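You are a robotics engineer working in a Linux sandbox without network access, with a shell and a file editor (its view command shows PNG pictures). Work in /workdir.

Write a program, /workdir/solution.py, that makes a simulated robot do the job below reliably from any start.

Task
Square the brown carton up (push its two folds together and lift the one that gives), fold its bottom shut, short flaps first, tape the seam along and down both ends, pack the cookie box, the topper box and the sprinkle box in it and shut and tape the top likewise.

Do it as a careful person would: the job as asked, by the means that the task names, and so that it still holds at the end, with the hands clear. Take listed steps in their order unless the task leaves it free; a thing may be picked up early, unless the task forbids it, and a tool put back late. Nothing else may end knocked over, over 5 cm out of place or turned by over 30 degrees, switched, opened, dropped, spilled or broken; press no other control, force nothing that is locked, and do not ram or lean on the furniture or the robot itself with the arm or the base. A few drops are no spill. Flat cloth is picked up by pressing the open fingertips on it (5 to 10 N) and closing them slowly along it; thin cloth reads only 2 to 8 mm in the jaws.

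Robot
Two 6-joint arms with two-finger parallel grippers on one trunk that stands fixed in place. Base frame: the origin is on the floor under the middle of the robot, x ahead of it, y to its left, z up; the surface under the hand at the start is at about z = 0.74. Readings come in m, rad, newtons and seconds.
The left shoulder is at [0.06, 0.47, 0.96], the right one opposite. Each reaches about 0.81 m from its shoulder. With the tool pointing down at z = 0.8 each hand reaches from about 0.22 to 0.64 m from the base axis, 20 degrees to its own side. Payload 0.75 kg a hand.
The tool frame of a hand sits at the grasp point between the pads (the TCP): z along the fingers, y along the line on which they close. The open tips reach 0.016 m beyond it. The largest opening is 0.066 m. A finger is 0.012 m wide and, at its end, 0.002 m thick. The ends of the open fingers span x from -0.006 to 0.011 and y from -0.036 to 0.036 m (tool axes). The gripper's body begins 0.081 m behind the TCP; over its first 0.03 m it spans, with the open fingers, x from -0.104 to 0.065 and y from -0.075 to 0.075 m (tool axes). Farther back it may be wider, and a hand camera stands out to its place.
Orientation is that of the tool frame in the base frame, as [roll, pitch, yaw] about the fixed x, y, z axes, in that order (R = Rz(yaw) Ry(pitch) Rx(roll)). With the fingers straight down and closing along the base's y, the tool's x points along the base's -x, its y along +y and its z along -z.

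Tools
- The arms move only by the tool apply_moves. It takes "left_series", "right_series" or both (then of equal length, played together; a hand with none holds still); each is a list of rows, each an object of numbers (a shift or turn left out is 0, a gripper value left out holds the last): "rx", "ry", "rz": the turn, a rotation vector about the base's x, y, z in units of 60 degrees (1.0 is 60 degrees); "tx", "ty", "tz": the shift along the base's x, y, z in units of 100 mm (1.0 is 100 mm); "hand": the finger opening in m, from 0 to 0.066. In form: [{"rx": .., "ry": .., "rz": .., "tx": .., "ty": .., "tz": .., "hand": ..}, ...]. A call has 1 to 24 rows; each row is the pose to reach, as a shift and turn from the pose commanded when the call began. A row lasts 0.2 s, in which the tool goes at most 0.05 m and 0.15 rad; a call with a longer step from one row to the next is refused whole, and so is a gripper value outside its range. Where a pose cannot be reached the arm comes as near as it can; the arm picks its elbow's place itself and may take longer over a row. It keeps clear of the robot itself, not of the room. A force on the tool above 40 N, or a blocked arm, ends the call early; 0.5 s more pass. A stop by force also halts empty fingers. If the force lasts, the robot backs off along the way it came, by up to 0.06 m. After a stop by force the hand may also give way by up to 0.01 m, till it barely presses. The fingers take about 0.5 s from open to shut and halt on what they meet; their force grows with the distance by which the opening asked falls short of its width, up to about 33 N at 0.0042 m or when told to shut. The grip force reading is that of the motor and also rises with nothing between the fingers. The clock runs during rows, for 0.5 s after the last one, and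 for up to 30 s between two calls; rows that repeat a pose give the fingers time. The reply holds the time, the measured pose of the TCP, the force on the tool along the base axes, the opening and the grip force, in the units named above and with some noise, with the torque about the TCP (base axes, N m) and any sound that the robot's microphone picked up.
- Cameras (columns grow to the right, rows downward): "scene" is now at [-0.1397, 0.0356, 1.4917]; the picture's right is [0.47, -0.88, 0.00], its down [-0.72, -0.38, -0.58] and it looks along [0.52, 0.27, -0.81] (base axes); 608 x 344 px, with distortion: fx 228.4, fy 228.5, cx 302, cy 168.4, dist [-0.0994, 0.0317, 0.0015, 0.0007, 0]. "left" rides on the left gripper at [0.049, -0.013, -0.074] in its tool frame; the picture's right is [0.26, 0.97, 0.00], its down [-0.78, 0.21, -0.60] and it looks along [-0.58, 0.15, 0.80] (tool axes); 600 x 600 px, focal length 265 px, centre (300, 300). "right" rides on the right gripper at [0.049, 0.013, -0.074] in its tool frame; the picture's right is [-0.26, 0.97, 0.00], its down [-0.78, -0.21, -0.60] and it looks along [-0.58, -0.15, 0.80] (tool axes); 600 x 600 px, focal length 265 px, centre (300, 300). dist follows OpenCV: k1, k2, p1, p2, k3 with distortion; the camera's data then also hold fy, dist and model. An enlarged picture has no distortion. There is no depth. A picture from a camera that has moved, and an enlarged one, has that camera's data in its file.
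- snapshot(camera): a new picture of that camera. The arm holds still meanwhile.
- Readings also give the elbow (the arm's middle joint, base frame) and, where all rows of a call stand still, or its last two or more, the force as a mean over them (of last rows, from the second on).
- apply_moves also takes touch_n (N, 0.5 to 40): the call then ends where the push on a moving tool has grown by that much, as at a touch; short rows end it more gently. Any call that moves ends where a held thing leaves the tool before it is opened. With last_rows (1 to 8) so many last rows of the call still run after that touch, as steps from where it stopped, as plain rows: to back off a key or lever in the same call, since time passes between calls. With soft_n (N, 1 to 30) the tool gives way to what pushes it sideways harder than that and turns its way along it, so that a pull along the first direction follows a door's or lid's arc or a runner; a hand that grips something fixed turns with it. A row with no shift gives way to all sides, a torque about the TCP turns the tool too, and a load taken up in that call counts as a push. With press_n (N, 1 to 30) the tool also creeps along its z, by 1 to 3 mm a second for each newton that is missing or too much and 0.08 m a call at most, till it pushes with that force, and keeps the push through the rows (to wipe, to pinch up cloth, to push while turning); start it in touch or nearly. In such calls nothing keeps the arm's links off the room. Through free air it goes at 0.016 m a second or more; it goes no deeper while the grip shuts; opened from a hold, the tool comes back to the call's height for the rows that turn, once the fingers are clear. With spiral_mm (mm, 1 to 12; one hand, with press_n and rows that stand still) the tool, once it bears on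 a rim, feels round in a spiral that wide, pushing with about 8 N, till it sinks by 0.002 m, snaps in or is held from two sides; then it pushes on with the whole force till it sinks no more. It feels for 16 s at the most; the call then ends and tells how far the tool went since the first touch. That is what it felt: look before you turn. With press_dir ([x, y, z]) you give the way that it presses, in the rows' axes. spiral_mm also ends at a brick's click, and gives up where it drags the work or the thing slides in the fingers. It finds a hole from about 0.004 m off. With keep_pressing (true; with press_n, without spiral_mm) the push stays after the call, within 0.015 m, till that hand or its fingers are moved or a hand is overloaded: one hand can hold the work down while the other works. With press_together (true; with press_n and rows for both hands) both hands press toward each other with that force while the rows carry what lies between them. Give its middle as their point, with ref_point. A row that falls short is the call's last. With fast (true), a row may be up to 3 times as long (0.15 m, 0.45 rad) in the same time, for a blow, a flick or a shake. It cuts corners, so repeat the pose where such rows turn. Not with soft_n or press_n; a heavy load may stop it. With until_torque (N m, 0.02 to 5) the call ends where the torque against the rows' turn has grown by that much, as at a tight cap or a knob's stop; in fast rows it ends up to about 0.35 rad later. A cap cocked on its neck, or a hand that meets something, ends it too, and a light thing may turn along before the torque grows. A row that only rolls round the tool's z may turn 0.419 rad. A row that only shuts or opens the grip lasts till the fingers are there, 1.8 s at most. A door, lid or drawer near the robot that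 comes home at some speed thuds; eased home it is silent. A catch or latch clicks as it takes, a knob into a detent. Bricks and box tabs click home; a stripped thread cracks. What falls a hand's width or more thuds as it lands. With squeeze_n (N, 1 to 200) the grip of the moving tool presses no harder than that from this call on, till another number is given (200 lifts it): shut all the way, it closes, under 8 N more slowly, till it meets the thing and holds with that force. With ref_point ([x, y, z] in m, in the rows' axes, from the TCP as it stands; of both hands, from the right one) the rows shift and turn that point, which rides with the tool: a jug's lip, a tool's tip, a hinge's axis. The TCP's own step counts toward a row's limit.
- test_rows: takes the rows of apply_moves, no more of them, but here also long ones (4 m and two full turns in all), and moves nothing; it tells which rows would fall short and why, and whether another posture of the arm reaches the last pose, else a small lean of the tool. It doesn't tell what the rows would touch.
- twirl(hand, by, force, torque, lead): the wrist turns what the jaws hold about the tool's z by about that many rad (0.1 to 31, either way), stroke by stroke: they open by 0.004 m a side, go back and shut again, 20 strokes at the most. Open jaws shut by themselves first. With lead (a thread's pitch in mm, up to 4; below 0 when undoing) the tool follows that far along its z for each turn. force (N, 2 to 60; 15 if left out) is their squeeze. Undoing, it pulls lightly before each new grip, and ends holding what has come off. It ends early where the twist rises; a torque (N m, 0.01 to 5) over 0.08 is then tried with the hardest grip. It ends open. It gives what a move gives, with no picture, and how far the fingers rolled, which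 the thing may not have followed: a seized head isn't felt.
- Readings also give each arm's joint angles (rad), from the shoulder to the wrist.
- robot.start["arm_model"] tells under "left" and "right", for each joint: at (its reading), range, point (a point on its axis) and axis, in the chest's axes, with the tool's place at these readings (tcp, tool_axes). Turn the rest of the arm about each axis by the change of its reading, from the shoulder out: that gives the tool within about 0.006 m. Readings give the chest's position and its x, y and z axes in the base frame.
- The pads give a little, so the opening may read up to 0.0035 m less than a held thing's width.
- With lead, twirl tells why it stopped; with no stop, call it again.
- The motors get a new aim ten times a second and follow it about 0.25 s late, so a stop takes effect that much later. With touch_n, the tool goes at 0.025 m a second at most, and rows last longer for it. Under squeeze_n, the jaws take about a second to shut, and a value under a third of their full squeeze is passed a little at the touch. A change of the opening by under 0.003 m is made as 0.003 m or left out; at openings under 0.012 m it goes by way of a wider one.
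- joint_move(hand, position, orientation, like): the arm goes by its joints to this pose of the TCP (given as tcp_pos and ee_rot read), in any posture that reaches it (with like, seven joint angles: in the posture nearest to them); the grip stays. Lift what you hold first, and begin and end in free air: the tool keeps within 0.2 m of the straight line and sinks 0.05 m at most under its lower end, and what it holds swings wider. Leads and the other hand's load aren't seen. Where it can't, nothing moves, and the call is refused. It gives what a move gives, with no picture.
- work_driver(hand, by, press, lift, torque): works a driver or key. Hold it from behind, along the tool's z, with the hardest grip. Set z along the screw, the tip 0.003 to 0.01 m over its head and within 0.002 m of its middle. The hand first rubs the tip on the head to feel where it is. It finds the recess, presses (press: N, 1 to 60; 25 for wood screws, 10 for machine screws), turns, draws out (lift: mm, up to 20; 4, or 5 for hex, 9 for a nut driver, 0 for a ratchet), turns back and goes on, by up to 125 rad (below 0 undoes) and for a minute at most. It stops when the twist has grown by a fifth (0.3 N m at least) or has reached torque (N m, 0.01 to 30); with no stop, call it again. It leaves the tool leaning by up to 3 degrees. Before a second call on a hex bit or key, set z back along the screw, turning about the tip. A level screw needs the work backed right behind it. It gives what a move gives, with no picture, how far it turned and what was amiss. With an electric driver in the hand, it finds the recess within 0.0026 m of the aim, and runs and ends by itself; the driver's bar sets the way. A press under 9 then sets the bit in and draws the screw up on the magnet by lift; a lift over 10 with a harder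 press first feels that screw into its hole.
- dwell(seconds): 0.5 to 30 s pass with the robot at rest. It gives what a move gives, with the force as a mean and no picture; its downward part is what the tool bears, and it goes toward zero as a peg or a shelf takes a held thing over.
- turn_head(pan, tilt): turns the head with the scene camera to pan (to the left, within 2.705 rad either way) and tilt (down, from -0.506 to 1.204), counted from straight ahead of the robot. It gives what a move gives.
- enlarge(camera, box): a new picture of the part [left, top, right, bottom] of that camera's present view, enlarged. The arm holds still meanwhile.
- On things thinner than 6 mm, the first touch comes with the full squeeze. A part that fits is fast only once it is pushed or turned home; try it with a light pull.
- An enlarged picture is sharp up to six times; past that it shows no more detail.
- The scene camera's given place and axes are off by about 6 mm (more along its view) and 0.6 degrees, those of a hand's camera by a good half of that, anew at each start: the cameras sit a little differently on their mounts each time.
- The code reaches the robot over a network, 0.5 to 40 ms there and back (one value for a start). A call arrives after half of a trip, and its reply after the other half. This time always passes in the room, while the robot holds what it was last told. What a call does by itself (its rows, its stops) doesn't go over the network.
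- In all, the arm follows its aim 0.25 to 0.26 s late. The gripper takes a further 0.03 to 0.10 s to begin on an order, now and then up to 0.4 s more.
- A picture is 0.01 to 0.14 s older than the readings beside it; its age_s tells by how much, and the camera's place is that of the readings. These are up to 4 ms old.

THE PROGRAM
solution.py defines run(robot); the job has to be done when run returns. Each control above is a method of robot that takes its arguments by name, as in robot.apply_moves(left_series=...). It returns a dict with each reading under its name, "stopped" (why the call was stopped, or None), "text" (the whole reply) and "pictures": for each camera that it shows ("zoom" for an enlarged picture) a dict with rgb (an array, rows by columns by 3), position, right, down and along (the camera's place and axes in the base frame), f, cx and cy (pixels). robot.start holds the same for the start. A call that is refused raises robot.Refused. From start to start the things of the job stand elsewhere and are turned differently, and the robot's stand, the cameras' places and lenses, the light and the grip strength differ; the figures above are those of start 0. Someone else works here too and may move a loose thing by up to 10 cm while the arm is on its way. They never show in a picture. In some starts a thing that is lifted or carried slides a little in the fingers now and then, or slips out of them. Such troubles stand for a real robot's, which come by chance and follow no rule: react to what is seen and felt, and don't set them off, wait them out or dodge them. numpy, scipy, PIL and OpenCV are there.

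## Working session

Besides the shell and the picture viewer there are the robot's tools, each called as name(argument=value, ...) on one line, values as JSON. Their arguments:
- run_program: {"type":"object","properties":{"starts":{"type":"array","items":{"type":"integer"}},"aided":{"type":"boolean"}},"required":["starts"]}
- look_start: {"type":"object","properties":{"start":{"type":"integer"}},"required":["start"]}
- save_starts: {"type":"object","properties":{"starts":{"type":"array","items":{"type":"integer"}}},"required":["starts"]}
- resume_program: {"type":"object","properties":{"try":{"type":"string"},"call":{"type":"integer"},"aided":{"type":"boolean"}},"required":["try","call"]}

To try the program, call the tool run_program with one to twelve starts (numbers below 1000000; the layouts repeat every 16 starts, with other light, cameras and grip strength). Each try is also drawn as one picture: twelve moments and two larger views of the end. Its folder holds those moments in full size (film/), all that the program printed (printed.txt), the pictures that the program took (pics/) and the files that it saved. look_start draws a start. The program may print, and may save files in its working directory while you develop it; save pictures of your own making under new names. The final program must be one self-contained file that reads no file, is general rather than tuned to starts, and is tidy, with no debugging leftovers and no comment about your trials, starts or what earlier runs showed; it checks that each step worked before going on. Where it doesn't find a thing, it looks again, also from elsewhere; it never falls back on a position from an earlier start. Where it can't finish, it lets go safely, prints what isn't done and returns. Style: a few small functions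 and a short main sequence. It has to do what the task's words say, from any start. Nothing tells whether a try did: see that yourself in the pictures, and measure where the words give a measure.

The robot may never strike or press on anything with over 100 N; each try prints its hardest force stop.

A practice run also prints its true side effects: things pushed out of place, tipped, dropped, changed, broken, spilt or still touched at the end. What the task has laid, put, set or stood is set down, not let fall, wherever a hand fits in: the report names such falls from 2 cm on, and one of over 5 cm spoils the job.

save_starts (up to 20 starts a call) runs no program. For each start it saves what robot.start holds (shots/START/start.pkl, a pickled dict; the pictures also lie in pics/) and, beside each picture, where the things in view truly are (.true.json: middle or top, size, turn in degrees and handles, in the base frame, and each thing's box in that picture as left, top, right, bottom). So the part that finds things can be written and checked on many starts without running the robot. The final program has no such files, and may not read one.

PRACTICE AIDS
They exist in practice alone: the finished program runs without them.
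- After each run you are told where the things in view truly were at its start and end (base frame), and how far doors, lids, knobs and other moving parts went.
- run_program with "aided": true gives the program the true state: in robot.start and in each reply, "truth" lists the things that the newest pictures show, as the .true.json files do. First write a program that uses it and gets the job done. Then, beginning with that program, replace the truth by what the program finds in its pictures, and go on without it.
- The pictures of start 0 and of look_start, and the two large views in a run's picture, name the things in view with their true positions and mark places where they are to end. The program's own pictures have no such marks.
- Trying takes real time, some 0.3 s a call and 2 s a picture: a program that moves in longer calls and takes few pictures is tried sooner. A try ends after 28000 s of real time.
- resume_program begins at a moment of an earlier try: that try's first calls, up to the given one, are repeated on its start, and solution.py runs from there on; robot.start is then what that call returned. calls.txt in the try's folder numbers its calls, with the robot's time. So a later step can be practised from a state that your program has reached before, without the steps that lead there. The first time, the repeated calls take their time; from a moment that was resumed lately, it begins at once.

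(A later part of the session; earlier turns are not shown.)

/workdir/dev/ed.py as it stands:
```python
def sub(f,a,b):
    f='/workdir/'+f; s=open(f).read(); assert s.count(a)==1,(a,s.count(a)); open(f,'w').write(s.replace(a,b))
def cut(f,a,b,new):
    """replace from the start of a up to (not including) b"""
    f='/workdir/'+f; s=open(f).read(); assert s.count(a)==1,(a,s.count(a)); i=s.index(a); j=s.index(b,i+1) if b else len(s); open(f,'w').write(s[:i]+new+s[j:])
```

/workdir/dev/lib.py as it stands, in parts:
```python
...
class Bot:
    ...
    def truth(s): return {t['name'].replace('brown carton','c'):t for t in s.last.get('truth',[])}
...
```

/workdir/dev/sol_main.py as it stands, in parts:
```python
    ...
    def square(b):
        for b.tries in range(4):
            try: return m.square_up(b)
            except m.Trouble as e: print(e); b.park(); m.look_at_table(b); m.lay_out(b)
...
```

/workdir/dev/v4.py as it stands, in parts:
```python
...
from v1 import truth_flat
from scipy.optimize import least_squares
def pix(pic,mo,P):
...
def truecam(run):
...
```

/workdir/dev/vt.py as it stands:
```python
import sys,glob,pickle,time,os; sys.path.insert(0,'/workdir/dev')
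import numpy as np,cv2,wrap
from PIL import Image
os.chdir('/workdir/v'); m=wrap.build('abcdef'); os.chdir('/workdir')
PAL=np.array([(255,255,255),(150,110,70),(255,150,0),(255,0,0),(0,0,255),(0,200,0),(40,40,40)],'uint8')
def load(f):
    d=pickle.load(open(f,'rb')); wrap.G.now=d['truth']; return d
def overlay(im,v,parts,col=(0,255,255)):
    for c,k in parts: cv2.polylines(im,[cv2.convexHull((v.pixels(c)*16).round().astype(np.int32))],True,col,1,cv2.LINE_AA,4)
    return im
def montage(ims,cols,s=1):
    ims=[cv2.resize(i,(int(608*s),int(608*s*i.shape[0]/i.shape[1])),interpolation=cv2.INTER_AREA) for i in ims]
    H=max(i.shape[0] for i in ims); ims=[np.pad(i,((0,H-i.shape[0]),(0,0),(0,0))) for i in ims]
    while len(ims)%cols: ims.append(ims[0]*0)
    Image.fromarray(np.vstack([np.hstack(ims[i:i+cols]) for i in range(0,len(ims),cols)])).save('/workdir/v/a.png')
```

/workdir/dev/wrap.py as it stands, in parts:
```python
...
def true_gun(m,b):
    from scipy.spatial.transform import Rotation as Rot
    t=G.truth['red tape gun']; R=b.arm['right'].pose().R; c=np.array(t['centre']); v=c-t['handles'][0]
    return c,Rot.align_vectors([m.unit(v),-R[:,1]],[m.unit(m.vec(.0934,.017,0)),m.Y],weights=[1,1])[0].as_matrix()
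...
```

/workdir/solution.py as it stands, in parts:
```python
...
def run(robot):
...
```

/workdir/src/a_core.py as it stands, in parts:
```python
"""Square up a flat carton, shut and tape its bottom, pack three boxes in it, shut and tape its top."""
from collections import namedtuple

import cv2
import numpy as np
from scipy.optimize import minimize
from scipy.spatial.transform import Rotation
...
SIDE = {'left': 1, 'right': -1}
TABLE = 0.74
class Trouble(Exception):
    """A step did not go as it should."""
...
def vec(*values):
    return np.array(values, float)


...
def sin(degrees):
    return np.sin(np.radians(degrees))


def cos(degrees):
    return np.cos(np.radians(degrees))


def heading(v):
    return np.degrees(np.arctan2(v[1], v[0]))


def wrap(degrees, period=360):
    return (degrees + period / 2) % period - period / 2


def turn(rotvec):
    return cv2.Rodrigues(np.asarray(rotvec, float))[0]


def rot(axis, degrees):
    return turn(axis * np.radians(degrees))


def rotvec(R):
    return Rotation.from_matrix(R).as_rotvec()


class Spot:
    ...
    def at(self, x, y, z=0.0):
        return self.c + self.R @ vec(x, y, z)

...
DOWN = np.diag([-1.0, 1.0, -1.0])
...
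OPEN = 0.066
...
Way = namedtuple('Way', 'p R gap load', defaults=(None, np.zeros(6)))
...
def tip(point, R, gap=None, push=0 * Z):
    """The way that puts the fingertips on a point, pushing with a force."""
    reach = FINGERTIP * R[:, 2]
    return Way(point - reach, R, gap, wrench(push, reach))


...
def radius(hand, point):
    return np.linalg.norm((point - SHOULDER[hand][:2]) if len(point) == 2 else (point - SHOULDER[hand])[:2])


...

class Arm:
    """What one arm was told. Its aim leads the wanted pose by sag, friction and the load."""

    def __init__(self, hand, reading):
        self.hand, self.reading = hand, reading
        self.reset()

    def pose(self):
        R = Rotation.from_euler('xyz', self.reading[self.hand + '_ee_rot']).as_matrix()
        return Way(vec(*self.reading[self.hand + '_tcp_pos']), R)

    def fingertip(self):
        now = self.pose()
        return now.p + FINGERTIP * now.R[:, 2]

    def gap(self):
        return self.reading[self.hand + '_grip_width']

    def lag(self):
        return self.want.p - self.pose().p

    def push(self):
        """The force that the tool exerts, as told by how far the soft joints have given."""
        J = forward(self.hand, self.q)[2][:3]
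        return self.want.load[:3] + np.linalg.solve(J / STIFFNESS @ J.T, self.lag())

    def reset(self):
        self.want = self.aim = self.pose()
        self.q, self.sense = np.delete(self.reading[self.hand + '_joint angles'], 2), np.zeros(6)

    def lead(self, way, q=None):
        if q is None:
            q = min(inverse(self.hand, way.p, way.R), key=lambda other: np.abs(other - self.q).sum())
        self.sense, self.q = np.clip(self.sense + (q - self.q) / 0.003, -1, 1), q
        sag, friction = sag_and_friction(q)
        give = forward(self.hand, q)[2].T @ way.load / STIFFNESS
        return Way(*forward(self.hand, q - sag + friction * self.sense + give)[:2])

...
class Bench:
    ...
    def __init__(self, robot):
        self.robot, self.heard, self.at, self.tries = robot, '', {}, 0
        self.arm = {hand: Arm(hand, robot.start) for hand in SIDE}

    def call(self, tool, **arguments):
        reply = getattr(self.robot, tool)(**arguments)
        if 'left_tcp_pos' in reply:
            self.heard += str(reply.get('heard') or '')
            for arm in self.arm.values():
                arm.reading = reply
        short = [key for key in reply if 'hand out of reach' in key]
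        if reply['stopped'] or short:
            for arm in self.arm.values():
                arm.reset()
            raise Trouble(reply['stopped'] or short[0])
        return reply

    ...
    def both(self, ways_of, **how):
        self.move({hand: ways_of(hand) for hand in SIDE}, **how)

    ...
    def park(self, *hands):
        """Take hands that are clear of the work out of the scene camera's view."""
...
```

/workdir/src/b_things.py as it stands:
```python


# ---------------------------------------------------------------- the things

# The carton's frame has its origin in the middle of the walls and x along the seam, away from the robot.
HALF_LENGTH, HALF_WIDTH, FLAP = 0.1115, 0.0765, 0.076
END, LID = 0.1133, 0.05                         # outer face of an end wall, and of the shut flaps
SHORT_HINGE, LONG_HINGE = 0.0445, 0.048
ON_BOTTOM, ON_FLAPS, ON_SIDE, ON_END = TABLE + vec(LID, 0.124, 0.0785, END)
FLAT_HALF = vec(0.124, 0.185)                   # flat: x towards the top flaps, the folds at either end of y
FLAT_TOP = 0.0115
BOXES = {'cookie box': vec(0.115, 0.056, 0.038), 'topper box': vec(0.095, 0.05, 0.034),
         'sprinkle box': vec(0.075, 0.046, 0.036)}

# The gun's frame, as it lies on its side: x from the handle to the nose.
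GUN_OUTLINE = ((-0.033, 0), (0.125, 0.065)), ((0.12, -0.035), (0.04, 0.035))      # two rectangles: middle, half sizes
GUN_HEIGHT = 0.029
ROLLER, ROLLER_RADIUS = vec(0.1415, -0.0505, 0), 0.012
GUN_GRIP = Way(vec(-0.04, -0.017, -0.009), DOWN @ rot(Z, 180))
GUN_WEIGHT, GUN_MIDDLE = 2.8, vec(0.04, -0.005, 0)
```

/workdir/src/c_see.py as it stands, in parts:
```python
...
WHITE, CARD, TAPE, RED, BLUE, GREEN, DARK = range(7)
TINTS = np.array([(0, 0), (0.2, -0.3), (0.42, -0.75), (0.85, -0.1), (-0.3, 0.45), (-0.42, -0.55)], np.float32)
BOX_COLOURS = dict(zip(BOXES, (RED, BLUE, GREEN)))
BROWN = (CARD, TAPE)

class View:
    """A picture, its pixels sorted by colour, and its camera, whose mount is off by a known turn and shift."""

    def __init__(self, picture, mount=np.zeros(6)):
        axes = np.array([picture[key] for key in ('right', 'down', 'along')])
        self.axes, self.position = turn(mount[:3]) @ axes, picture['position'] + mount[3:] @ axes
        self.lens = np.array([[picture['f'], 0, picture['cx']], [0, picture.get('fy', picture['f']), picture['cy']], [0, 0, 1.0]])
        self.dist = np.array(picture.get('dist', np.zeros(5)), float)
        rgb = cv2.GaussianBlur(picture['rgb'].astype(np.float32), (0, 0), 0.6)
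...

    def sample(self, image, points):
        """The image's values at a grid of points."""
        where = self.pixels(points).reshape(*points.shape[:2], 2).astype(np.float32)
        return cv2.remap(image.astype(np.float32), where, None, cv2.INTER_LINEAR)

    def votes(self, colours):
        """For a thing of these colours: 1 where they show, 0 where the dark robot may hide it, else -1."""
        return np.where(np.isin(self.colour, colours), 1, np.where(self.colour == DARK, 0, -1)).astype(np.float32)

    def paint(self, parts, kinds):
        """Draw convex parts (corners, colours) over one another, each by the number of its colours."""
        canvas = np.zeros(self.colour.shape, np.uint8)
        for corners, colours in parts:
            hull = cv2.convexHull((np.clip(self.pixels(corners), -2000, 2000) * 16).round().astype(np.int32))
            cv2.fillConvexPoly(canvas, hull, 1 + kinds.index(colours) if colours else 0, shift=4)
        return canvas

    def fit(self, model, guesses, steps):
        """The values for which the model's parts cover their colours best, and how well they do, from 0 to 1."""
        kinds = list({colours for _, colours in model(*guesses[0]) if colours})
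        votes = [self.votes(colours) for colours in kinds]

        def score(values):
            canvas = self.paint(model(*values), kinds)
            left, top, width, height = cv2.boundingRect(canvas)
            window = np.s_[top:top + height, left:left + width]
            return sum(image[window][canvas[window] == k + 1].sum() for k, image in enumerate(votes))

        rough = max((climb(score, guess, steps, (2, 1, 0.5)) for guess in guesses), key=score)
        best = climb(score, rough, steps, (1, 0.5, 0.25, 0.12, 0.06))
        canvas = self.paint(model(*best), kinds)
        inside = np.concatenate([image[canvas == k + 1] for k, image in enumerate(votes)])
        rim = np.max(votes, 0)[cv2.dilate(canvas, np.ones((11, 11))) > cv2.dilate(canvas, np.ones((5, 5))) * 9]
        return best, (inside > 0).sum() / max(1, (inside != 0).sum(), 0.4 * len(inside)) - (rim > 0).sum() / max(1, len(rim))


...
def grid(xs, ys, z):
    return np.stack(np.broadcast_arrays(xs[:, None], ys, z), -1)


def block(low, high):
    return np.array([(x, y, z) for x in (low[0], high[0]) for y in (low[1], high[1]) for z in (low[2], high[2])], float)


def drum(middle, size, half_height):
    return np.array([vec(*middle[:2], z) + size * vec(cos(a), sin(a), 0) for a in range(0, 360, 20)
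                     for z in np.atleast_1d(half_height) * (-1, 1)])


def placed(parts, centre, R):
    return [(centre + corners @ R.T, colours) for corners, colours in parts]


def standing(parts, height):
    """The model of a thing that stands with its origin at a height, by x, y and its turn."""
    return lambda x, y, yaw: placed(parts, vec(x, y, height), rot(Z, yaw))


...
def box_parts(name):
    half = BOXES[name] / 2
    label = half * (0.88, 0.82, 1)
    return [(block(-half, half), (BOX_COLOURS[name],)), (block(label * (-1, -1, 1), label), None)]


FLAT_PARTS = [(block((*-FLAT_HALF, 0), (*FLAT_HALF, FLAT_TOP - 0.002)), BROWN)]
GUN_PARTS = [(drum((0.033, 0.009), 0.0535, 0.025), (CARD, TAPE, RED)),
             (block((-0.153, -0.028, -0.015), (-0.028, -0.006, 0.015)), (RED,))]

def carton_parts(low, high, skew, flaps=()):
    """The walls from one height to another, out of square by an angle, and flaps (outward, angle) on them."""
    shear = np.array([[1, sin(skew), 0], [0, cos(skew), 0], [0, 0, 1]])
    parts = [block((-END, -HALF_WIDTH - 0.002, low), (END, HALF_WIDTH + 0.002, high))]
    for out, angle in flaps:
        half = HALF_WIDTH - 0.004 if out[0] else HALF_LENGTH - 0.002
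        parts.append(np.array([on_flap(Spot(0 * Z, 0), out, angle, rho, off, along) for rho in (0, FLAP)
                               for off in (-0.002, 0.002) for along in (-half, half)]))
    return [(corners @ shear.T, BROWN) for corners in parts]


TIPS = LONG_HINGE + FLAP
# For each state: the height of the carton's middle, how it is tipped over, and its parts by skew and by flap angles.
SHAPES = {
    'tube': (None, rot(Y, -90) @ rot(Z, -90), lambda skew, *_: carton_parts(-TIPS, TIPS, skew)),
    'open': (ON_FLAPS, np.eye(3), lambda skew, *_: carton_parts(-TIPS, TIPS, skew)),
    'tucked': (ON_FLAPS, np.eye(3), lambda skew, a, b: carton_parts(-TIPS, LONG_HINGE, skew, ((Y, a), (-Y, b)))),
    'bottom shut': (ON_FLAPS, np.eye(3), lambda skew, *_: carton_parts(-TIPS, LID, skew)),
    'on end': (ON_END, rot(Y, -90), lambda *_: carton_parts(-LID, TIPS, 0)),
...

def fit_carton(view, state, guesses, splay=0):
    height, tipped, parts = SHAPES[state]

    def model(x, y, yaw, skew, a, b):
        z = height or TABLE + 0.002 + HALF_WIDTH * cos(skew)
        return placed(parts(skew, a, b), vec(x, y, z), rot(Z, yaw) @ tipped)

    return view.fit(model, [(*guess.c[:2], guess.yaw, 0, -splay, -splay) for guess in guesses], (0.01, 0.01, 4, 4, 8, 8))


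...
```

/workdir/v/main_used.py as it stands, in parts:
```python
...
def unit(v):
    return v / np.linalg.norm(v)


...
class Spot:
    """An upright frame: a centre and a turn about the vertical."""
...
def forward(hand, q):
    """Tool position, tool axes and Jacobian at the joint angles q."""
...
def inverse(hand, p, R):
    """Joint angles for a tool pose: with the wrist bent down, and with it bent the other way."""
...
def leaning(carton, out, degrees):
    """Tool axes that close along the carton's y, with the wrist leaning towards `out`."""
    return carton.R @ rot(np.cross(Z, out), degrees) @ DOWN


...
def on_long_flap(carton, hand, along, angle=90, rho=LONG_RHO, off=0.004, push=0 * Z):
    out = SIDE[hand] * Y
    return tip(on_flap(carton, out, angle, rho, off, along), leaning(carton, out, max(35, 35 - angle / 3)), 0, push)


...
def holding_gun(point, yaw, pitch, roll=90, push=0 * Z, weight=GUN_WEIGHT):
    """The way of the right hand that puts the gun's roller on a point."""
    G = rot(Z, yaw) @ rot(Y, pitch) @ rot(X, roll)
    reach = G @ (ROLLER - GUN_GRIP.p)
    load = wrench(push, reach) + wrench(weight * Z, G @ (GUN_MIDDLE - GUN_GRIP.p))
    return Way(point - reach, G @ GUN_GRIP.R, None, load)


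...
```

```bash
cd /workdir
cat > dev/v6.py <<'E'
from vt import *
import itertools
p=load(glob.glob('runs/058_start96/see/003*')[0])['pic']; A=np.array([p['right'],p['down'],p['along']]); C0=p['position']; vec=m.vec
def way(h,x,y,z,lean,hd):
    s=m.SIDE[h]; out=vec(m.cos(hd),s*m.sin(hd),0); R=m.rot(m.Z,s*(hd-90))@m.rot(m.X,-s*lean)@m.DOWN
    return m.tip(vec(x,s*y,z),R,0)
def jac(h,P,R,q):
    """d(image mm)/d(params), and d(true point)/d(params)"""
    J=m.forward(h,q)[2]; r=P-m.forward(h,q)[0]; Jp=J[:3]+np.cross(J[3:].T,r).T
    D=np.zeros((3,18)); k=6 if h=='left' else 12; D[:,k:k+6]=Jp
    l=A@(P-C0); Pj=np.array([[1,0,-l[0]/l[2]],[0,1,-l[1]/l[2]]]); M=Pj@A@D
    M[:,:3]=Pj@np.cross(np.eye(3),l).T; M[:,3:6]=-Pj
    return M,D,Pj@A
def ok(h,w):
    q=m.inverse(h,w.p,w.R)[0]; P=w.p+.016*w.R[:,2]; ray=m.unit(P-C0); T=P+ray*(.74-P[2])/ray[2]
    return (min((q-m.JOINT_RANGE[:,0]).min(),(m.JOINT_RANGE[:,1]-q).min())>.15 and np.linalg.norm(w.p-m.WRIST*w.R[:,2]-m.SHOULDER[h])<.55 and .47-.3059*np.sin(q[1]+.1974)*np.sin(q[0]*(1))<.5
      and abs(ray@w.R[:,2])<.68 and .3<T[0]<.64 and abs(q[3])<1.65 and (w.p-.15*w.R[:,2])[0]<.5 and (w.p-.15*w.R[:,2])[0]>.2),q
c=[]
for a in itertools.product((.3,.38,.46),(.07,.2,.32),(.86,.96,1.06),(20,45,70),(50,90,130,170)):
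    Ms=[]
    for h in m.SIDE:
        w=way(h,*a); g,q=ok(h,w)
        if not g: break
        Ms.append(jac(h,w.p+.016*w.R[:,2],w.R,q)[0])
    else: c.append((a,np.vstack(Ms)))
W=[]
k=m.Spot(vec(.37,.01,.864),-27)
for h,w,up in [(h,m.tip(vec(.39,m.SIDE[h]*.185+.06,.745),m.leaning(m.Spot(0*m.Z,0),m.SIDE[h]*m.Y,45)),0) for h in m.SIDE]+[(h,m.on_long_flap(k,h,-.06),0) for h in m.SIDE]+[(h,m.tip(vec(.35,m.SIDE[h]*.1,.9),m.DOWN),0) for h in m.SIDE]+[('left',m.tip(vec(.55,.35,.76),m.DOWN),0),('right',m.tip(vec(.45,-.3,.76),m.DOWN),0)]+[('right',m.holding_gun(k.at(x,0,.05),-27,90-l),1) for x,l in((.12,-52),(0,0),(-.12,80))]:
    q=m.inverse(h,w.p,w.R)[up]; M,D,Pr=jac(h,w.p,w.R,q); W.append(np.vstack([np.linalg.solve(Pr[:,:2],M),D[2]]))
W=np.array(W); S=np.r_[np.radians([.4]*3),.004,.004,.007,np.tile(np.radians([.7,.4,.4,1.6,1.5,3]),2)]
def err(sel):
    I=np.diag(1/S**2)+sum(c[i][1].T@c[i][1] for i in sel)/.0009**2 if sel else np.diag(1/S**2)
    return np.sqrt(np.einsum('wij,jk,wik->wi',W,np.linalg.inv(I),W))*1000
print(len(c),'none',np.round(err([]).T,1))
for K in (4,6):
    sel=list(range(K))
    for it in range(3):
        for j in range(K): sel[j]=min(range(len(c)),key=lambda i:(err(sel[:j]+[i]+sel[j+1:])**2).sum())
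    print([c[i][0] for i in sel]); print(np.round(err(sel).T,1))
E
cd dev; python v6.py
```

```text
97 none [[11.7 11.9 11.7 11.8 11.8 11.9 14.2 12.7 18.9 15.3 11.4]
 [ 9.4  9.2  8.4  8.3  9.3  9.4 12.2 11.  10.8  7.7  6.9]
 [ 4.4  4.7  4.8  5.5  3.8  3.8  3.9  3.3  7.1  7.1  7.1]]
[(0.3, 0.32, 1.06, 20, 50), (0.46, 0.07, 0.86, 20, 90), (0.46, 0.32, 0.86, 70, 90), (0.3, 0.07, 0.86, 45, 90)]
[[0.9 0.9 0.8 1.1 1.3 1.3 1.8 1.4 1.8 1.6 1.9]
 [0.9 0.9 0.7 1.  0.9 0.9 1.1 0.9 1.5 1.3 1.3]
 [1.5 1.7 1.8 2.  1.7 1.7 1.8 1.5 2.5 2.3 2.3]]
[(0.3, 0.07, 1.06, 20, 90), (0.46, 0.32, 0.86, 20, 50), (0.3, 0.32, 1.06, 70, 90), (0.46, 0.07, 0.86, 70, 90), (0.3, 0.07, 0.86, 20, 50), (0.3, 0.07, 1.06, 70, 90)]
[[0.9 0.8 0.6 0.8 0.9 0.8 1.5 1.1 1.8 1.1 1.4]
 [0.9 1.  0.5 0.7 0.6 0.6 0.9 0.7 1.1 0.8 1.1]
 [1.3 1.5 1.5 1.7 1.5 1.5 1.6 1.3 2.2 2.  2. ]]
```

```bash
cd /workdir; sed -n '/== tape_bottom/,/== flip/p;/== gun2/,$p' runs/056_start13/log.txt | cut -c1-175 | sed 's/ c\[[^]]*\][-0-9]*//'; grep -h "out of reach" runs/056*/log.txt | cut -c1-330 | head -3
```

```text
== tape_bottom call 73 t=144 rt=278
[74 144s] see held: Bb90 Bw88 fb90 lb94 lw92 rb94 c=[370 29 864] y-20 t0 l[-1 -2 0]F[1 -2 -14]w60 
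[80 153s] gun gripped: Bb90 Bw88 fb90 lb94 lw92 rb94 c=[369 29 865] y-20 t0 l[-1 -3 0]F[1 -3 -15]w60 r[0 0 1]F[-1 -1 3]w23 
[81 156s] reared: Bb90 Bw88 fb90 lb94 lw92 rb94 c=[369 29 865] y-20 t0 l[-1 -3 0]F[2 -4 -15]w60 r[0 -2 3]F[-3 -3 6]w22 
== far call 82 t=158 rt=319
[88] felt top [85 62 -35] true[92 29 63] cant[-5 -7] lag[-2 -1 -2] sh[-6 -29 3] Tq0.59 w21.8 g[-53 -3 -14] 
[94] roll [125 -5 -52] true[126 13 -3] cant[-9 -7] lag[3 0 -6] sh[-7 -29 3] Tq-0.68 w22.4 g[-51 0 -17] 
[95] roll [125 35 -52] true[124 13 20] cant[-9 -7] lag[7 3 4] sh[-10 -29 3] Tq-0.76 w23.4 rip g[-50 3 -17] 
  !! 96 None {'heard': 'rip, rip'}
[96] far top [125 66 -47] true[121 16 48] cant[-9 -8] lag[6 1 4] sh[-16 -29 3] Tq-0.65 w23.7 rip, rip g[-48 5 -17] 
== along call 97 t=177 rt=375
[102] felt top [85 62 0] true[78 16 65] cant[0 -13] lag[0 0 -2] sh[-7 -44 7] Tq0.21 w21.8 g[-43 -2 -18] 
[105] roll [103 62 0] true[111 2 65] cant[0 -14] lag[-5 1 1] sh[-7 -44 7] Tq0.36 w21.8 rip g[-43 -2 -19] 
[106] roll [55 62 0] true[65 5 65] cant[0 -15] lag[-8 2 0] sh[-7 -44 6] Tq0.17 w21.8 rip g[-42 -2 -20] 
[107] roll [5 62 0] true[15 5 65] cant[0 -15] lag[-8 3 -1] sh[-7 -44 6] Tq0.16 w21.8 rip g[-42 -2 -21] 
[109] roll [-40 62 8] true[-33 6 66] cant[2 -16] lag[-6 3 0] sh[-7 -44 6] Tq0.06 w21.8 rip g[-41 -1 -21] 
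[110] roll [-85 62 8] true[-78 8 66] cant[2 -16] lag[-6 2 0] sh[-7 -44 6] Tq0.02 w21.8 rip g[-41 0 -20] 
[111] near top [-125 62 8] true[-124 -1 54] cant[2 -14] lag[-1 10 9] sh[-7 -44 6] Tq0.22 w21.8 rip g[-41 0 -21] 
== near call 112 t=199 rt=426
  !! 113 None {'heard': 'snap'}
[118] felt top [-75 62 80] true[-81 12 60] cant[17 -3] lag[1 -1 -2] sh[2 -56 -2] Tq-0.59 w21.8 g[-44 5 -22] 
[125] roll [-125 41 80] true[-129 1 34] cant[17 -2] lag[-1 1 2] sh[-6 -56 0] Tq0.68 w22.1 g[-44 4 -22] 
[126] roll [-125 15 80] true[-129 1 11] cant[17 -3] lag[0 0 0] sh[-5 -56 0] Tq0.47 w22.1 rip g[-44 3 -23] 
[127] roll [-125 -5 80] true[-128 2 -5] cant[17 -3] lag[0 -2 -4] sh[-5 -56 0] Tq0.51 w22.1 rip g[-44 3 -23] 
[131] cut [-130 -5 30] true[-139 -3 -8] cant[9 -14] lag[2 0 0] sh[-11 -56 0] Tq0.44 w22.1 g[-42 1 -21] 
  !! 132 None {'heard': 'snap'}
[141 244s] see taped: Bb90 Bw88 lb94 c=[367 30 864] y-20 t0 
== flip call 142 t=244 rt=519
== gun2 call 234 t=419 rt=960
[235 419s] see held: Bb90 Bt90 Bw88 fb90 ft90 lb90 lt90 lw92 rt90 rw92 c=[502 5 790] y-39 t0 l[-1 1 0]F[-2 2 -11]w60 
[241 429s] gun gripped: Bb90 Bt90 Bw88 fb90 ft90 lb90 lt90 lw92 c=[502 4 790] y-39 t0 l[-1 1 0]F[-2 3 -11]w60 r[0 0 1]F[-1 -1 3]w23 
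[242 432s] reared: Bb90 Bt90 Bw88 fb90 ft90 lb90 lt90 lw92 c=[502 4 790] y-39 t0 l[-1 1 0]F[-2 2 -11]w60 r[0 -1 3]F[-2 -2 5]w22 
== far2 call 243 t=435 rt=1001
[249] felt top [85 62 -35] true[90 11 62] cant[-1 -2] lag[-1 1 -2] sh[-6 -10 1] Tq0.54 w21.8 rip g[-56 -3 -7] 
  !! 255 None {'heard': 'snap, rip'}
[255] roll [125 -5 -52] true[125 2 -5] cant[-2 -2] lag[1 1 -4] sh[-7 -10 1] Tq-0.72 w22.1 snap, rip g[-57 -1 -8] 
  !! 256 None {'heard': 'rip, snap, rip'}
[256] roll [125 35 -52] true[122 0 17] cant[-2 -1] lag[7 4 6] sh[-8 -10 1] Tq-0.74 w23.0 rip, snap g[-55 3 -9] 
  !! 257 None {'heard': 'rip, rip'}
[257] far top [125 66 -47] true[119 1 43] cant[-1 -1] lag[8 4 7] sh[-15 -10 1] Tq-0.72 w24.0 rip, rip g[-54 6 -8] 
== along2 call 258 t=453 rt=1068
[263] felt top [85 62 0] true[73 4 62] cant[0 -4] lag[3 0 -3] sh[-3 -14 3] Tq0.23 w21.8 g[-50 -1 -9] 
[266] roll [103 62 0] true[110 -3 61] cant[-1 -3] lag[-5 3 2] sh[-3 -14 3] Tq0.28 w21.8 rip g[-51 -1 -9] 
[267] roll [55 62 0] true[101 -2 63] cant[-2 -5] lag[-35 7 -1] sh[-3 -14 1] Tq-0.67 w22.7 g[-51 4 -10] 
[268] roll [5 62 0] true[13 -19 62] cant[0 2] lag[-8 5 2] sh[-3 -14 3] Tq0.14 w21.8 rip g[-52 -1 -4] 
  !! 270 None {'heard': 'snap'}
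[270] roll [-40 62 8] true[-35 -17 62] cant[0 1] lag[-6 4 0] sh[-3 -14 1] Tq0.07 w21.8 snap g[-53 0 -4] 
[271] roll [-85 62 8] true[-85 -14 62] cant[0 2] lag[-2 0 0] sh[-3 -14 1] Tq0.12 w21.8 g[-52 0 -4] 
[272] near top [-125 62 8] true[-127 -18 48] cant[0 3] lag[0 5 13] sh[-3 -14 1] Tq0.18 w21.8 rip g[-52 1 -4] 
== near2 call 273 t=475 rt=1136
  !! 274 None {'heard': 'snap'}
[278] felt top [-75 62 80] true[-83 -7 60] cant[0 -1] lag[3 -2 -2] sh[5 -7 -1] Tq-0.28 w21.8 g[-56 4 -5] 
[285] roll [-125 41 80] true[-125 -6 29] cant[-1 0] lag[-3 1 2] sh[-3 -7 -4] Tq0.70 w22.1 rip g[-52 3 -6] 
[286] roll [-125 15 80] true[-124 -7 8] cant[-2 0] lag[-1 -1 -5] sh[0 -7 -4] Tq0.50 w22.4 rip g[-52 2 -4] 
  !! 287 None {'the right forearm leant on something, up to 5 N': '', 'heard': 'snap, rip'}
[287] roll [-125 -5 74] true[-124 -13 -14] cant[-2 1] lag[-1 3 -2] sh[1 -7 -4] Tq0.60 w22.4 snap, rip g[-52 2 -4] 
[289] cut [-130 -5 30] true[-145 -6 -24] cant[1 0] lag[1 5 9] sh[-16 -7 -4] Tq0.66 w22.1 g[-47 2 -7] 
  !! 290 None {'heard': 'snap'}
  !! 292 stopped in row 9 (right hand): the arm was blocked; the commanded pose is now the measured one {}
FAILED near2 Trouble('stopped in row 9 (right hand): the arm was blocked; the commanded pose is now the measured one') ['near:17', 'tape_near_end:790', 'park:285', 'move:244']
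[292 500s] fail: Bb90 Bt90 Bw88 fb90 ft90 lb90 lt90 rt90 rw92 c=[502 4 790] y-39 t0 l[0 0 0]F[0 0 0]w0 r[0 0 0]F[0 0 0]w22 
  !! 113 None {'right hand out of reach, approached as far as the arm can': 'row 10 (row 10: joint 2 at its end (1 is at the shoulder); short by 0.02 m and 0.035 rad)'}
FAILED far Trouble('right hand out of reach, approached as far as the arm can') ['far:14', 'tape_far_end:749', 'go:698', 'braced:260']
  !! 95 None {'right hand out of reach, approached as far as the arm can': 'row 9 (row 9: joint 2 at its end (1 is at the shoulder); short by 0.02 m and 0.035 rad)'}
```

```bash
cd /workdir; cat > dev/e1.py <<'E'
from ed import *
f='src/a_core.py'
sub(f,'from collections import namedtuple\n','import re\nfrom collections import namedtuple\n')
sub(f,'import minimize','import least_squares')
cut(f,'class Arm:','    def fingertip','''class Arm:
    """What one arm was told. Its aim leads the wanted pose by sag, friction and the load."""

    def __init__(self, hand, reading):
        self.hand, self.reading, self.offset = hand, reading, np.zeros(6)      # offset: true less read joint angles
        self.reset()

    def joints(self):
        return np.delete(self.reading[self.hand + '_joint angles'], 2)

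    def as_read(self):
        R = Rotation.from_euler('xyz', self.reading[self.hand + '_ee_rot']).as_matrix()
        return Way(vec(*self.reading[self.hand + '_tcp_pos']), R)

    def pose(self):
        read = self.as_read()
        (p, R, _), (true_p, true_R, _) = (forward(self.hand, self.joints() + k * self.offset) for k in (0, 1))
        return Way(read.p + true_p - p, true_R @ R.T @ read.R)

''')
sub(f,'''        self.want = self.aim = self.pose()
        self.q, self.sense = np.delete(self.reading[self.hand + '_joint angles'], 2), np.zeros(6)
''','''        self.want, self.aim = self.pose(), self.as_read()
        self.q, self.sense = self.joints() + self.offset, np.zeros(6)
''')
sub(f,'q - sag + friction','q - self.offset - sag + friction')
cut(f,'    def push(self):','    def reset','')
sub(f,'''        self.robot, self.heard, self.at, self.tries = robot, '', {}, 0
''','''        self.robot, self.heard, self.tries = robot, '', 0
        self.at, self.packed, self.mount = {}, [], np.zeros(6)
''')
sub(f,'''        short = [key for key in reply if 'hand out of reach' in key]
''','''        short = [key for key in reply if 'hand out of reach' in key
                 and max(map(float, re.findall(r'short by ([0-9.]+) m', reply[key]) or [1])) > 0.01]
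''')
f='src/c_see.py'
cut(f,'class View:','    def sample','''class Camera:
    """The camera of a picture, whose mount is off by a turn and a shift."""

    def __init__(self, picture, mount):
        axes = np.array([picture[key] for key in ('right', 'down', 'along')])
        self.axes, self.position = turn(mount[:3]) @ axes, picture['position'] + mount[3:] @ axes
        self.focus, self.middle = vec(picture['f'], picture.get('fy', picture['f'])), vec(picture['cx'], picture['cy']) - 0.5
        self.picture, self.size = picture, vec(*picture['rgb'].shape[1::-1])

    def pixels(self, points):
        local = (np.reshape(points, (-1, 3)) - self.position) @ self.axes.T
        flat = local[:, :2] / np.maximum(local[:, 2:], 0.01)
        if 'dist' in self.picture:
            flat = cv2.projectPoints(np.insert(flat, 2, 1, 1), 0 * Z, 0 * Z, np.eye(3), vec(*self.picture['dist']))[0][:, 0]
        return flat * self.focus + self.middle

    def per_metre(self, point):
        return self.focus[0] / ((point - self.position) @ self.axes[2])


class View(Camera):
    """A picture with its pixels sorted by colour."""

    def __init__(self, picture, mount=np.zeros(6)):
        super().__init__(picture, mount)
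        rgb = cv2.GaussianBlur(picture['rgb'].astype(np.float32), (0, 0), 0.6)
        logs, unclipped = np.log(rgb + 3), rgb.max(-1) < 250
        logs -= np.median(logs[unclipped & (rgb[..., 2] >= np.percentile(rgb[unclipped, 2], 85))], 0)
        self.light, self.tint = logs[..., 1], logs[..., ::2] - logs[..., 1:2]
        self.colour = np.argmin(np.square(self.tint[:, :, None] - TINTS).sum(-1), -1)
        self.colour[(self.colour == WHITE) & (self.light < -0.85)] = DARK
        self.colour[rgb[..., 1] > 240] = WHITE

''')
cut(f,'    def votes','    def paint','')
cut(f,'    def fit(','        def score','''    def fit(self, model, guesses, steps, hiding=(DARK,)):
        """The values for which the model's parts cover their colours best, and how well they do, from 0 to 1."""
        kinds = list({colours for _, colours in model(*guesses[0]) if colours})
        votes = [np.select([np.isin(self.colour, colours), np.isin(self.colour, hiding)], [1, 0], -1) for colours in kinds]

''')
sub(f,"rim = np.max(votes, 0)[cv2.dilate(canvas, np.ones((11, 11))) > cv2.dilate(canvas, np.ones((5, 5))) * 9]",
      "rim = np.max(votes, 0)[(cv2.dilate(canvas, np.ones((11, 11))) > 0) & (cv2.dilate(canvas, np.ones((5, 5))) == 0)]")
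cut(f,'def drum(','def placed','''def drum(middle, size, low, high):
    return np.array([vec(*middle[:2], z) + size * vec(cos(a), sin(a), 0) for a in range(0, 360, 20) for z in (low, high)])


''')
cut(f,'GUN_PARTS = ','\n\n\ndef carton_parts','''HANDLE_PART = block((-0.153, -0.028, -0.015), (-0.028, -0.006, 0.015)), (RED,)
GUN_PARTS = [(drum(ROLL, ROLL_RADIUS, -0.025, 0.025), None), HANDLE_PART, (drum(ROLL, ROLL_RADIUS, 0.025, 0.025), (TAPE,)),
             (drum(ROLL, 0.038, 0.025, 0.025), (RED,))]
STRAND = np.array([(*end, z) for end in ((0.012, -0.0405), (0.1395, -0.0625)) for z in (-0.025, 0.025)])
HELD_GUN_PARTS = [HANDLE_PART, (STRAND, (TAPE,)), (drum(ROLLER, ROLLER_RADIUS, -0.025, 0.025), (TAPE,)),
                  (drum(ROLL, ROLL_RADIUS, -0.025, 0.025), (TAPE,)), (drum(ROLL, 0.038, 0.025, 0.027), None),
                  (drum(ROLLER, ROLLER_RADIUS, 0.025, 0.027), None)]''')
cut(f,'def fit_carton',None,'''def carton_model(state):
    height, tipped, parts = SHAPES[state]

    def model(x, y, yaw, skew, a, b):
        z = height or TABLE + 0.002 + HALF_WIDTH * cos(skew)
        return placed(parts(skew, a, b), vec(x, y, z), rot(Z, yaw) @ tipped)

    return model


# ---------------------------------------------------------------- looking

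TABLE_MIDDLE, HEAD = vec(0.46, 0.06, TABLE), dict(pan=0.1, tilt=0.95)


def turn_head(b, **aim):
    b.call('turn_head', **aim)
    b.scene = b.call('snapshot', camera='scene')['pictures']['scene']


def scene_view(b, centre, half):
    """An enlarged picture round a point, which shows `half` above and below it."""
    camera = Camera(b.scene, b.mount)
    middle, reach = camera.pixels(centre)[0], half * camera.per_metre(centre) * camera.size / camera.size[1]
    box = [*np.maximum(0, middle - reach), *np.minimum(camera.size, middle + reach)]
    return View(b.call('enlarge', camera='scene', box=list(map(int, box)))['pictures']['zoom'], b.mount)


def hand_view(b, hand):
    picture, read, true = b.call('snapshot', camera=hand)['pictures'][hand], b.arm[hand].as_read(), b.arm[hand].pose()
    R = true.R @ read.R.T
    return View({**picture, 'position': true.p + R @ (picture['position'] - read.p),
                 **{key: R @ picture[key] for key in ('right', 'down', 'along')}})


def views(b, centre, half):
    """One look after another: close round a point, at the whole table, from the hands, with the head turned."""
    yield scene_view(b, centre, half)
    yield scene_view(b, TABLE_MIDDLE, 0.33)
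    for hand in sorted(SIDE, key=lambda hand: radius(hand, centre)):
        yield hand_view(b, hand)
    for pan in (0.6, -0.4):
        turn_head(b, **{**HEAD, 'pan': pan})
        view = scene_view(b, TABLE_MIDDLE, 0.4)
        turn_head(b, **HEAD)
        yield view


def likely_places(b, view, colours, size, height):
    """The three places on the work table where the colours fill a square of this size best."""
    points = grid(np.arange(0.2, 0.78, 0.004), np.arange(b.right_end, 0.6, 0.004), height)
    share = cv2.GaussianBlur(view.sample(np.isin(view.colour, colours), points), (0, 0), size / 0.012)
    for _ in range(3):
        place = points.reshape(-1, 3)[np.argmax(share)]
        share[np.linalg.norm(points - place, axis=-1) < size] = 0
        yield place


def match(b, view, name):
    """Where a box, the gun or the flat carton is in this view, or None."""
    parts, height, colours, size, hiding = LOOKS[name]
    if name in BOXES and 'gun' in b.at:
        view.colour[view.paint([(corners, BROWN) for corners, _ in placed(GUN_PARTS, b.at['gun'].c, b.at['gun'].R)], [BROWN]) > 0] = DARK
    nearby = [(*b.at[name].c[:2], b.at[name].yaw)] if name in b.at else []
    anywhere = ((*place[:2], yaw) for place in likely_places(b, view, colours, size, height)
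                for yaw in range(0, 360 if name == 'gun' else 180, 30))
    for guesses, good in ((nearby, 0.75), (anywhere, 0.62)):
        if guesses := nearby[:guesses is anywhere] + list(guesses):
            (x, y, yaw), quality = view.fit(standing(parts, height), guesses, (size / 10, size / 10, 7), hiding)
            seen(b, name, (x, y, yaw), quality)
            if quality > good:
                spot = Spot(vec(x, y, height), wrap(yaw))
                return bottom_first(view, spot) if name == 'flat' else spot


def bottom_first(view, flat):
    """Turn the flat carton's frame so that its short wall, which the slots between the flaps mark off, is on the left."""
    def darkness(y):
        along = np.concatenate([np.linspace(0.06, 0.115, 12) * side for side in (-1, 1)])
        return view.sample(view.light, flat.c + grid(along, y + np.linspace(-0.01, 0.01, 21), FLAT_TOP) @ flat.R.T).min(1).mean()

    return flat if darkness(0.035) < darkness(-0.035) else Spot(flat.c, wrap(flat.yaw + 180))


def find(b, name, first=None):
    """Look for a box, the gun or the flat carton till it is seen, and keep its place."""
    for view in chain([first] if first else [], views(b, b.at[name].c if name in b.at else TABLE_MIDDLE, LOOKS[name][3] + 0.06)):
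        if spot := match(b, view, name):
            b.at[name] = spot
            return spot
    raise Trouble(f'the {name} is nowhere to be seen')


def look_at_table(b, *names):
    view = scene_view(b, TABLE_MIDDLE, 0.3)
    for name in names:
        find(b, name, view)
    return view


Sight = namedtuple('Sight', 'state spot skew flaps quality')


def find_carton(b, *states, splay=0):
    """Where the opened carton is, and in which of the states; its turn is taken to be near the one last known."""
    known = b.at['carton']
    for view in views(b, known.c, 0.2):
        for far in (False, True):
            places = [known.c, *likely_places(b, view, (CARD,), 0.15, known.c[2])][:1 + 2 * far]
            guesses = [(*place[:2], known.yaw + yaw, 0, -splay, -splay) for place in places for yaw in (0, -45, 45, 90)[:1 + 3 * far]]
            sights = []
            for state in states:
                (x, y, yaw, skew, *flaps), quality = view.fit(carton_model(state), guesses, (0.01, 0.01, 4, 4, 8, 8))
                spot = Spot(vec(x, y, SHAPES[state][0] or ON_SIDE), known.yaw + wrap(yaw - known.yaw, 180))
                sights.append(Sight(state, spot, skew, dict(zip(SIDE, flaps)), quality))
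            best = max(sights, key=lambda sight: sight.quality)
            seen(b, 'carton', best, best.quality)
            if best.quality > 0.8:
                b.at['carton'] = best.spot
                return best
    raise Trouble('the carton is not seen as it should be: ' + ' or '.join(states))


def find_roller(b, point, G):
    """The true place of the held gun's roller, which is at the height of the point and near it; G is the gun's turn."""
    def model(x, y, lean, twist):
        R = G @ rot(Z, lean) @ rot(Y, twist)
        return placed(HELD_GUN_PARTS, vec(x, y, point[2]) - R @ ROLLER, R)

    guesses = [(*point[:2] + shift, 0, 0) for shift in ((0, 0), (0, 0.025), (0, -0.025))]
    view = scene_view(b, point + G @ (ROLL - ROLLER) * 0.8, 0.16)
    (x, y, lean, twist), quality = view.fit(model, guesses, (0.005, 0.005, 2, 3))
    seen(b, 'roller', (x, y, lean, twist), quality)
    if quality < 0.45 or abs(twist) > 25:
        raise Trouble('the gun does not sit in the hand as it should')
    return vec(x, y, point[2])


# ---------------------------------------------------------------- bringing the arms and the camera to agree

SIGHTINGS = ((0.3, 0.07, 1.04, 20, 90), (0.3, 0.07, 1.04, 70, 90), (0.46, 0.07, 0.88, 70, 90), (0.3, 0.07, 0.87, 25, 50),
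             (0.46, 0.27, 0.87, 25, 50), (0.33, 0.24, 0.98, 65, 90))      # fingertip x, y, z; the hand's lean and its heading
SEEN_TIP = vec(0.006, 0, 0.013)
ERROR_SIZES = np.concatenate([[0.007] * 3, [0.004, 0.004, 0.007], *[np.radians([0.7, 0.4, 0.4, 1.6, 1.5, 0.1])] * 2])


def tip_pixel(view, pose):
    """The dark pixel that lies farthest along the shut fingers, or None."""
    point = pose.p + pose.R @ SEEN_TIP
    (expected, behind), scale = view.pixels([point, point - 0.02 * pose.R[:, 2]]), view.per_metre(point)
    dark = cv2.morphologyEx(np.uint8((view.light < -1) & (view.colour == DARK)), cv2.MORPH_OPEN, np.ones((3, 3)))
    _, patches, sizes, _ = cv2.connectedComponentsWithStats(dark)
    pixels = np.argwhere(dark & (sizes[patches, 4] > (0.025 * scale) ** 2))[:, ::-1]
    pixels, along = pixels[np.linalg.norm(pixels - expected, axis=1) < 0.045 * scale], unit(expected - behind)
    if len(pixels):
        return pixels[pixels @ along > (pixels @ along).max() - 0.002 * scale].mean(0) + 0.002 * scale * along


def calibrate(b):
    """Show the fingertips to the scene camera, and work out how its mount and the arms' joints are off."""
    sightings = []
    for x, y, z, lean, towards in SIGHTINGS:
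        b.both(lambda hand: [tip(vec(x, SIDE[hand] * y, z), rot(Z, SIDE[hand] * (towards - 90)) @ rot(X, -SIDE[hand] * lean) @ DOWN, 0)],
               speed=0.24, hold=1)
        view = scene_view(b, vec(x, 0, z), max(0.13, 0.6 * y + 0.04))
        for k, arm in enumerate(b.arm.values()):
            if (pixel := tip_pixel(view, arm.pose())) is not None:
                sightings.append((k, Arm(arm.hand, arm.reading), view.picture, pixel))

    def misses(errors):
        for k, arm, picture, pixel in sightings:
            arm.offset, camera = errors[6 + 6 * k:12 + 6 * k], Camera(picture, errors[:6])
            pose = arm.pose()
            yield (camera.pixels(pose.p + pose.R @ SEEN_TIP)[0] - pixel) / camera.per_metre(pose.p)

    errors = ERROR_SIZES * least_squares(lambda u: np.concatenate([0.5 * u, *[miss / 0.002 for miss in misses(u * ERROR_SIZES)]]),
                                         0 * ERROR_SIZES, loss='soft_l1', diff_step=None).x
    seen(b, 'calibration', errors, list(misses(errors)))
    if sum(np.linalg.norm(miss) < 0.004 for miss in misses(errors)) < 9:
        raise Trouble('the fingertips are not seen where the arms are')
    b.mount, b.arm['left'].offset, b.arm['right'].offset = errors.reshape(3, 6)


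def calibrate_roll(b):
    """The hands' cameras see the flat carton turned by as much as the wrists are off."""
    flat = b.at['flat']
    b.both(lambda hand: [Way(vec(0.29, 0.02 + 0.12 * SIDE[hand], 1.0), DOWN, OPEN)], hold=1)
    for hand, arm in b.arm.items():
        (_, _, yaw), quality = hand_view(b, hand).fit(standing(FLAT_PARTS, TABLE), [(*flat.c[:2], flat.yaw)], (0.01, 0.01, 3))
        seen(b, 'roll', yaw - flat.yaw, quality)
        if quality > 0.7 and abs(yaw - flat.yaw) < 10:
            arm.offset[5] -= SIDE[hand] * np.radians(yaw - flat.yaw)


def survey(b):
    """Get the arms and the cameras to agree, and find the things and the table's near edge."""
    turn_head(b, **HEAD)
    b.park()
    calibrate(b)
    b.park()
    b.right_end = -0.5
    view = look_at_table(b, 'gun')
    b.right_end = b.at['gun'].c[1] - 0.11
    for name in ('flat', *BOXES):
        find(b, name, view)
    xs = np.arange(0.34, 0.15, -0.004)
    dark = view.sample(view.colour == DARK, grid(xs, np.arange(-0.25, 0.4, 0.005), TABLE)).mean(1)
    b.edge = xs[np.argmax(np.append(dark[:-1] > 0.35, True))]
    calibrate_roll(b)
    b.park()
''')
sub(f,"TIPS = LONG_HINGE + FLAP\n","""# For each thing: its parts, the height of its origin, the colours that give it away, its size, and what may hide it.
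LOOKS = {'gun': (GUN_PARTS, TABLE + GUN_HEIGHT, (TAPE,), 0.1, (DARK, CARD)), 'flat': (FLAT_PARTS, TABLE, (CARD,), 0.17, (DARK,)),
         **{name: (box_parts(name), TABLE + size[2] / 2, (BOX_COLOURS[name],), 0.07, (DARK, *BROWN)) for name, size in BOXES.items()}}
TIPS = LONG_HINGE + FLAP
""")
sub('src/a_core.py','from collections import namedtuple\n','from collections import namedtuple\nfrom itertools import chain\n')
sub('src/b_things.py','GUN_GRIP =','ROLL, ROLL_RADIUS = vec(0.033, 0.009, 0), 0.0535\nGUN_GRIP =')
E
cd dev; python e1.py; cat > v7.py <<'E'
from vt import *
from v4 import truecam
import types
mounts={}
def mount(run):
    s=run.split('_')[-1]
    if s not in mounts:
        r=[x for x in sorted(glob.glob(f'runs/*_{s}')) if glob.glob(x+'/see/004_table*')][-1]; mounts[s]=truecam(r)[0]
    return mounts[s]
if __name__=='__main__':
  ims=[]
  for f in sorted(glob.glob('runs/*/see/*roller*')):
    d=load(f); run=f.split('/see')[0]; v=m.View(d['pic'],mount(run)); b=types.SimpleNamespace(arm={'right':m.Arm('right',d['read'])}); wrap.G.truth.update(d['truth'])
    if 'red tape gun' not in d['truth']: continue
    c,Gt=wrap.true_gun(m,b); true=c+Gt@m.ROLLER; pose=b.arm['right'].pose(); G=pose.R@m.GUN_GRIP.R.T; P=pose.p+G@(m.ROLLER-m.GUN_GRIP.p); P[2]=true[2]
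    m.scene_view=lambda *a:v; out=[]; m.seen=lambda b,n,x,q:out.extend([x,q]); t=time.time()
    try: m.find_roller(b,P,G)
    except m.Trouble: pass
    x,y,l,tw=out[0]; e=(m.vec(x,y,0)-true)@m.rot(m.Z,m.heading(Gt[:,2])+90)
    print(f[5:16],f[-14:-11],'prior',np.round((P-true)[:2]*1000),'err',np.round(e[:2]*1000),'lean %.0f twist %.0f'%(l,tw),'true',np.round(np.degrees(m.rotvec(G.T@Gt))[[2,1]]),'q%.2f %.1fs'%(out[1],time.time()-t))
    R=G@m.rot(m.Z,l)@m.rot(m.Y,tw)
    if '056' in f: ims.append(overlay(d['pic']['rgb'].copy(),v,m.placed(m.HELD_GUN_PARTS,m.vec(x,y,P[2])-R@m.ROLLER,R))[:,130:480])
  montage(ims,5,.6)
E
python v7.py
```

```text
048_start11 066 prior [-21.  -4.] err [ 3. -8.] lean -5 twist -1 true [-0.  2.] q0.50 0.2s
049_start11 066 prior [-20.  -6.] err [ 3. -8.] lean -5 twist -0 true [-1.  3.] q0.51 0.2s
049_start11 097 prior [-10. -17.] err [-17.   2.] lean -9 twist 8 true [-0.  4.] q0.59 0.1s
054_start11 236 prior [-22.  -1.] err [  0. -12.] lean -2 twist -1 true [-0.  2.] q0.61 0.2s
054_start11 260 prior [ -8. -12.] err [ 4. -3.] lean 0 twist 1 true [-1.  2.] q0.53 0.1s
055_start11 236 prior [-22.  -1.] err [ -3. -11.] lean -3 twist -0 true [-0.  2.] q0.62 0.1s
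055_start11 251 prior [-14.  -1.] err [ -9. -14.] lean 1 twist -1 true [-0.  1.] q0.53 0.1s
055_start11 267 prior [-10. -12.] err [-2. -3.] lean -2 twist 3 true [-0.  2.] q0.52 0.1s
056_start1/ 086 prior [ 9. -3.] err [-5. -6.] lean -4 twist -5 true [ 2. -2.] q0.68 0.1s
056_start13 088 prior [-14. -25.] err [-0. -3.] lean -9 twist 5 true [0. 8.] q0.62 0.1s
056_start13 102 prior [-21. -38.] err [1. 1.] lean 19 twist 15 true [ 1. 13.] q0.75 0.1s
056_start13 118 prior [-18. -52.] err [ 34. -13.] lean 12 twist 12 true [ 1. 17.] q0.50 0.2s
056_start13 249 prior [-11.  -6.] err [ -1. -11.] lean 0 twist -0 true [0. 2.] q0.52 0.1s
056_start13 263 prior [-13.  -8.] err [-7. -5.] lean 12 twist 10 true [1. 4.] q0.44 0.1s
056_start13 278 prior [-1. -5.] err [ 4. -1.] lean 1 twist -0 true [0. 0.] q0.59 0.1s
056_start14 111 prior [16. -2.] err [ -3. -11.] lean -5 twist -4 true [-0.  0.] q0.62 0.1s
056_start2/ 093 prior [ -2. -25.] err [-2. -7.] lean -5 twist 3 true [1. 6.] q0.62 0.1s
056_start24 087 prior [ 6. -6.] err [ 3. -3.] lean -7 twist -4 true [ 1. -2.] q0.64 0.1s
```

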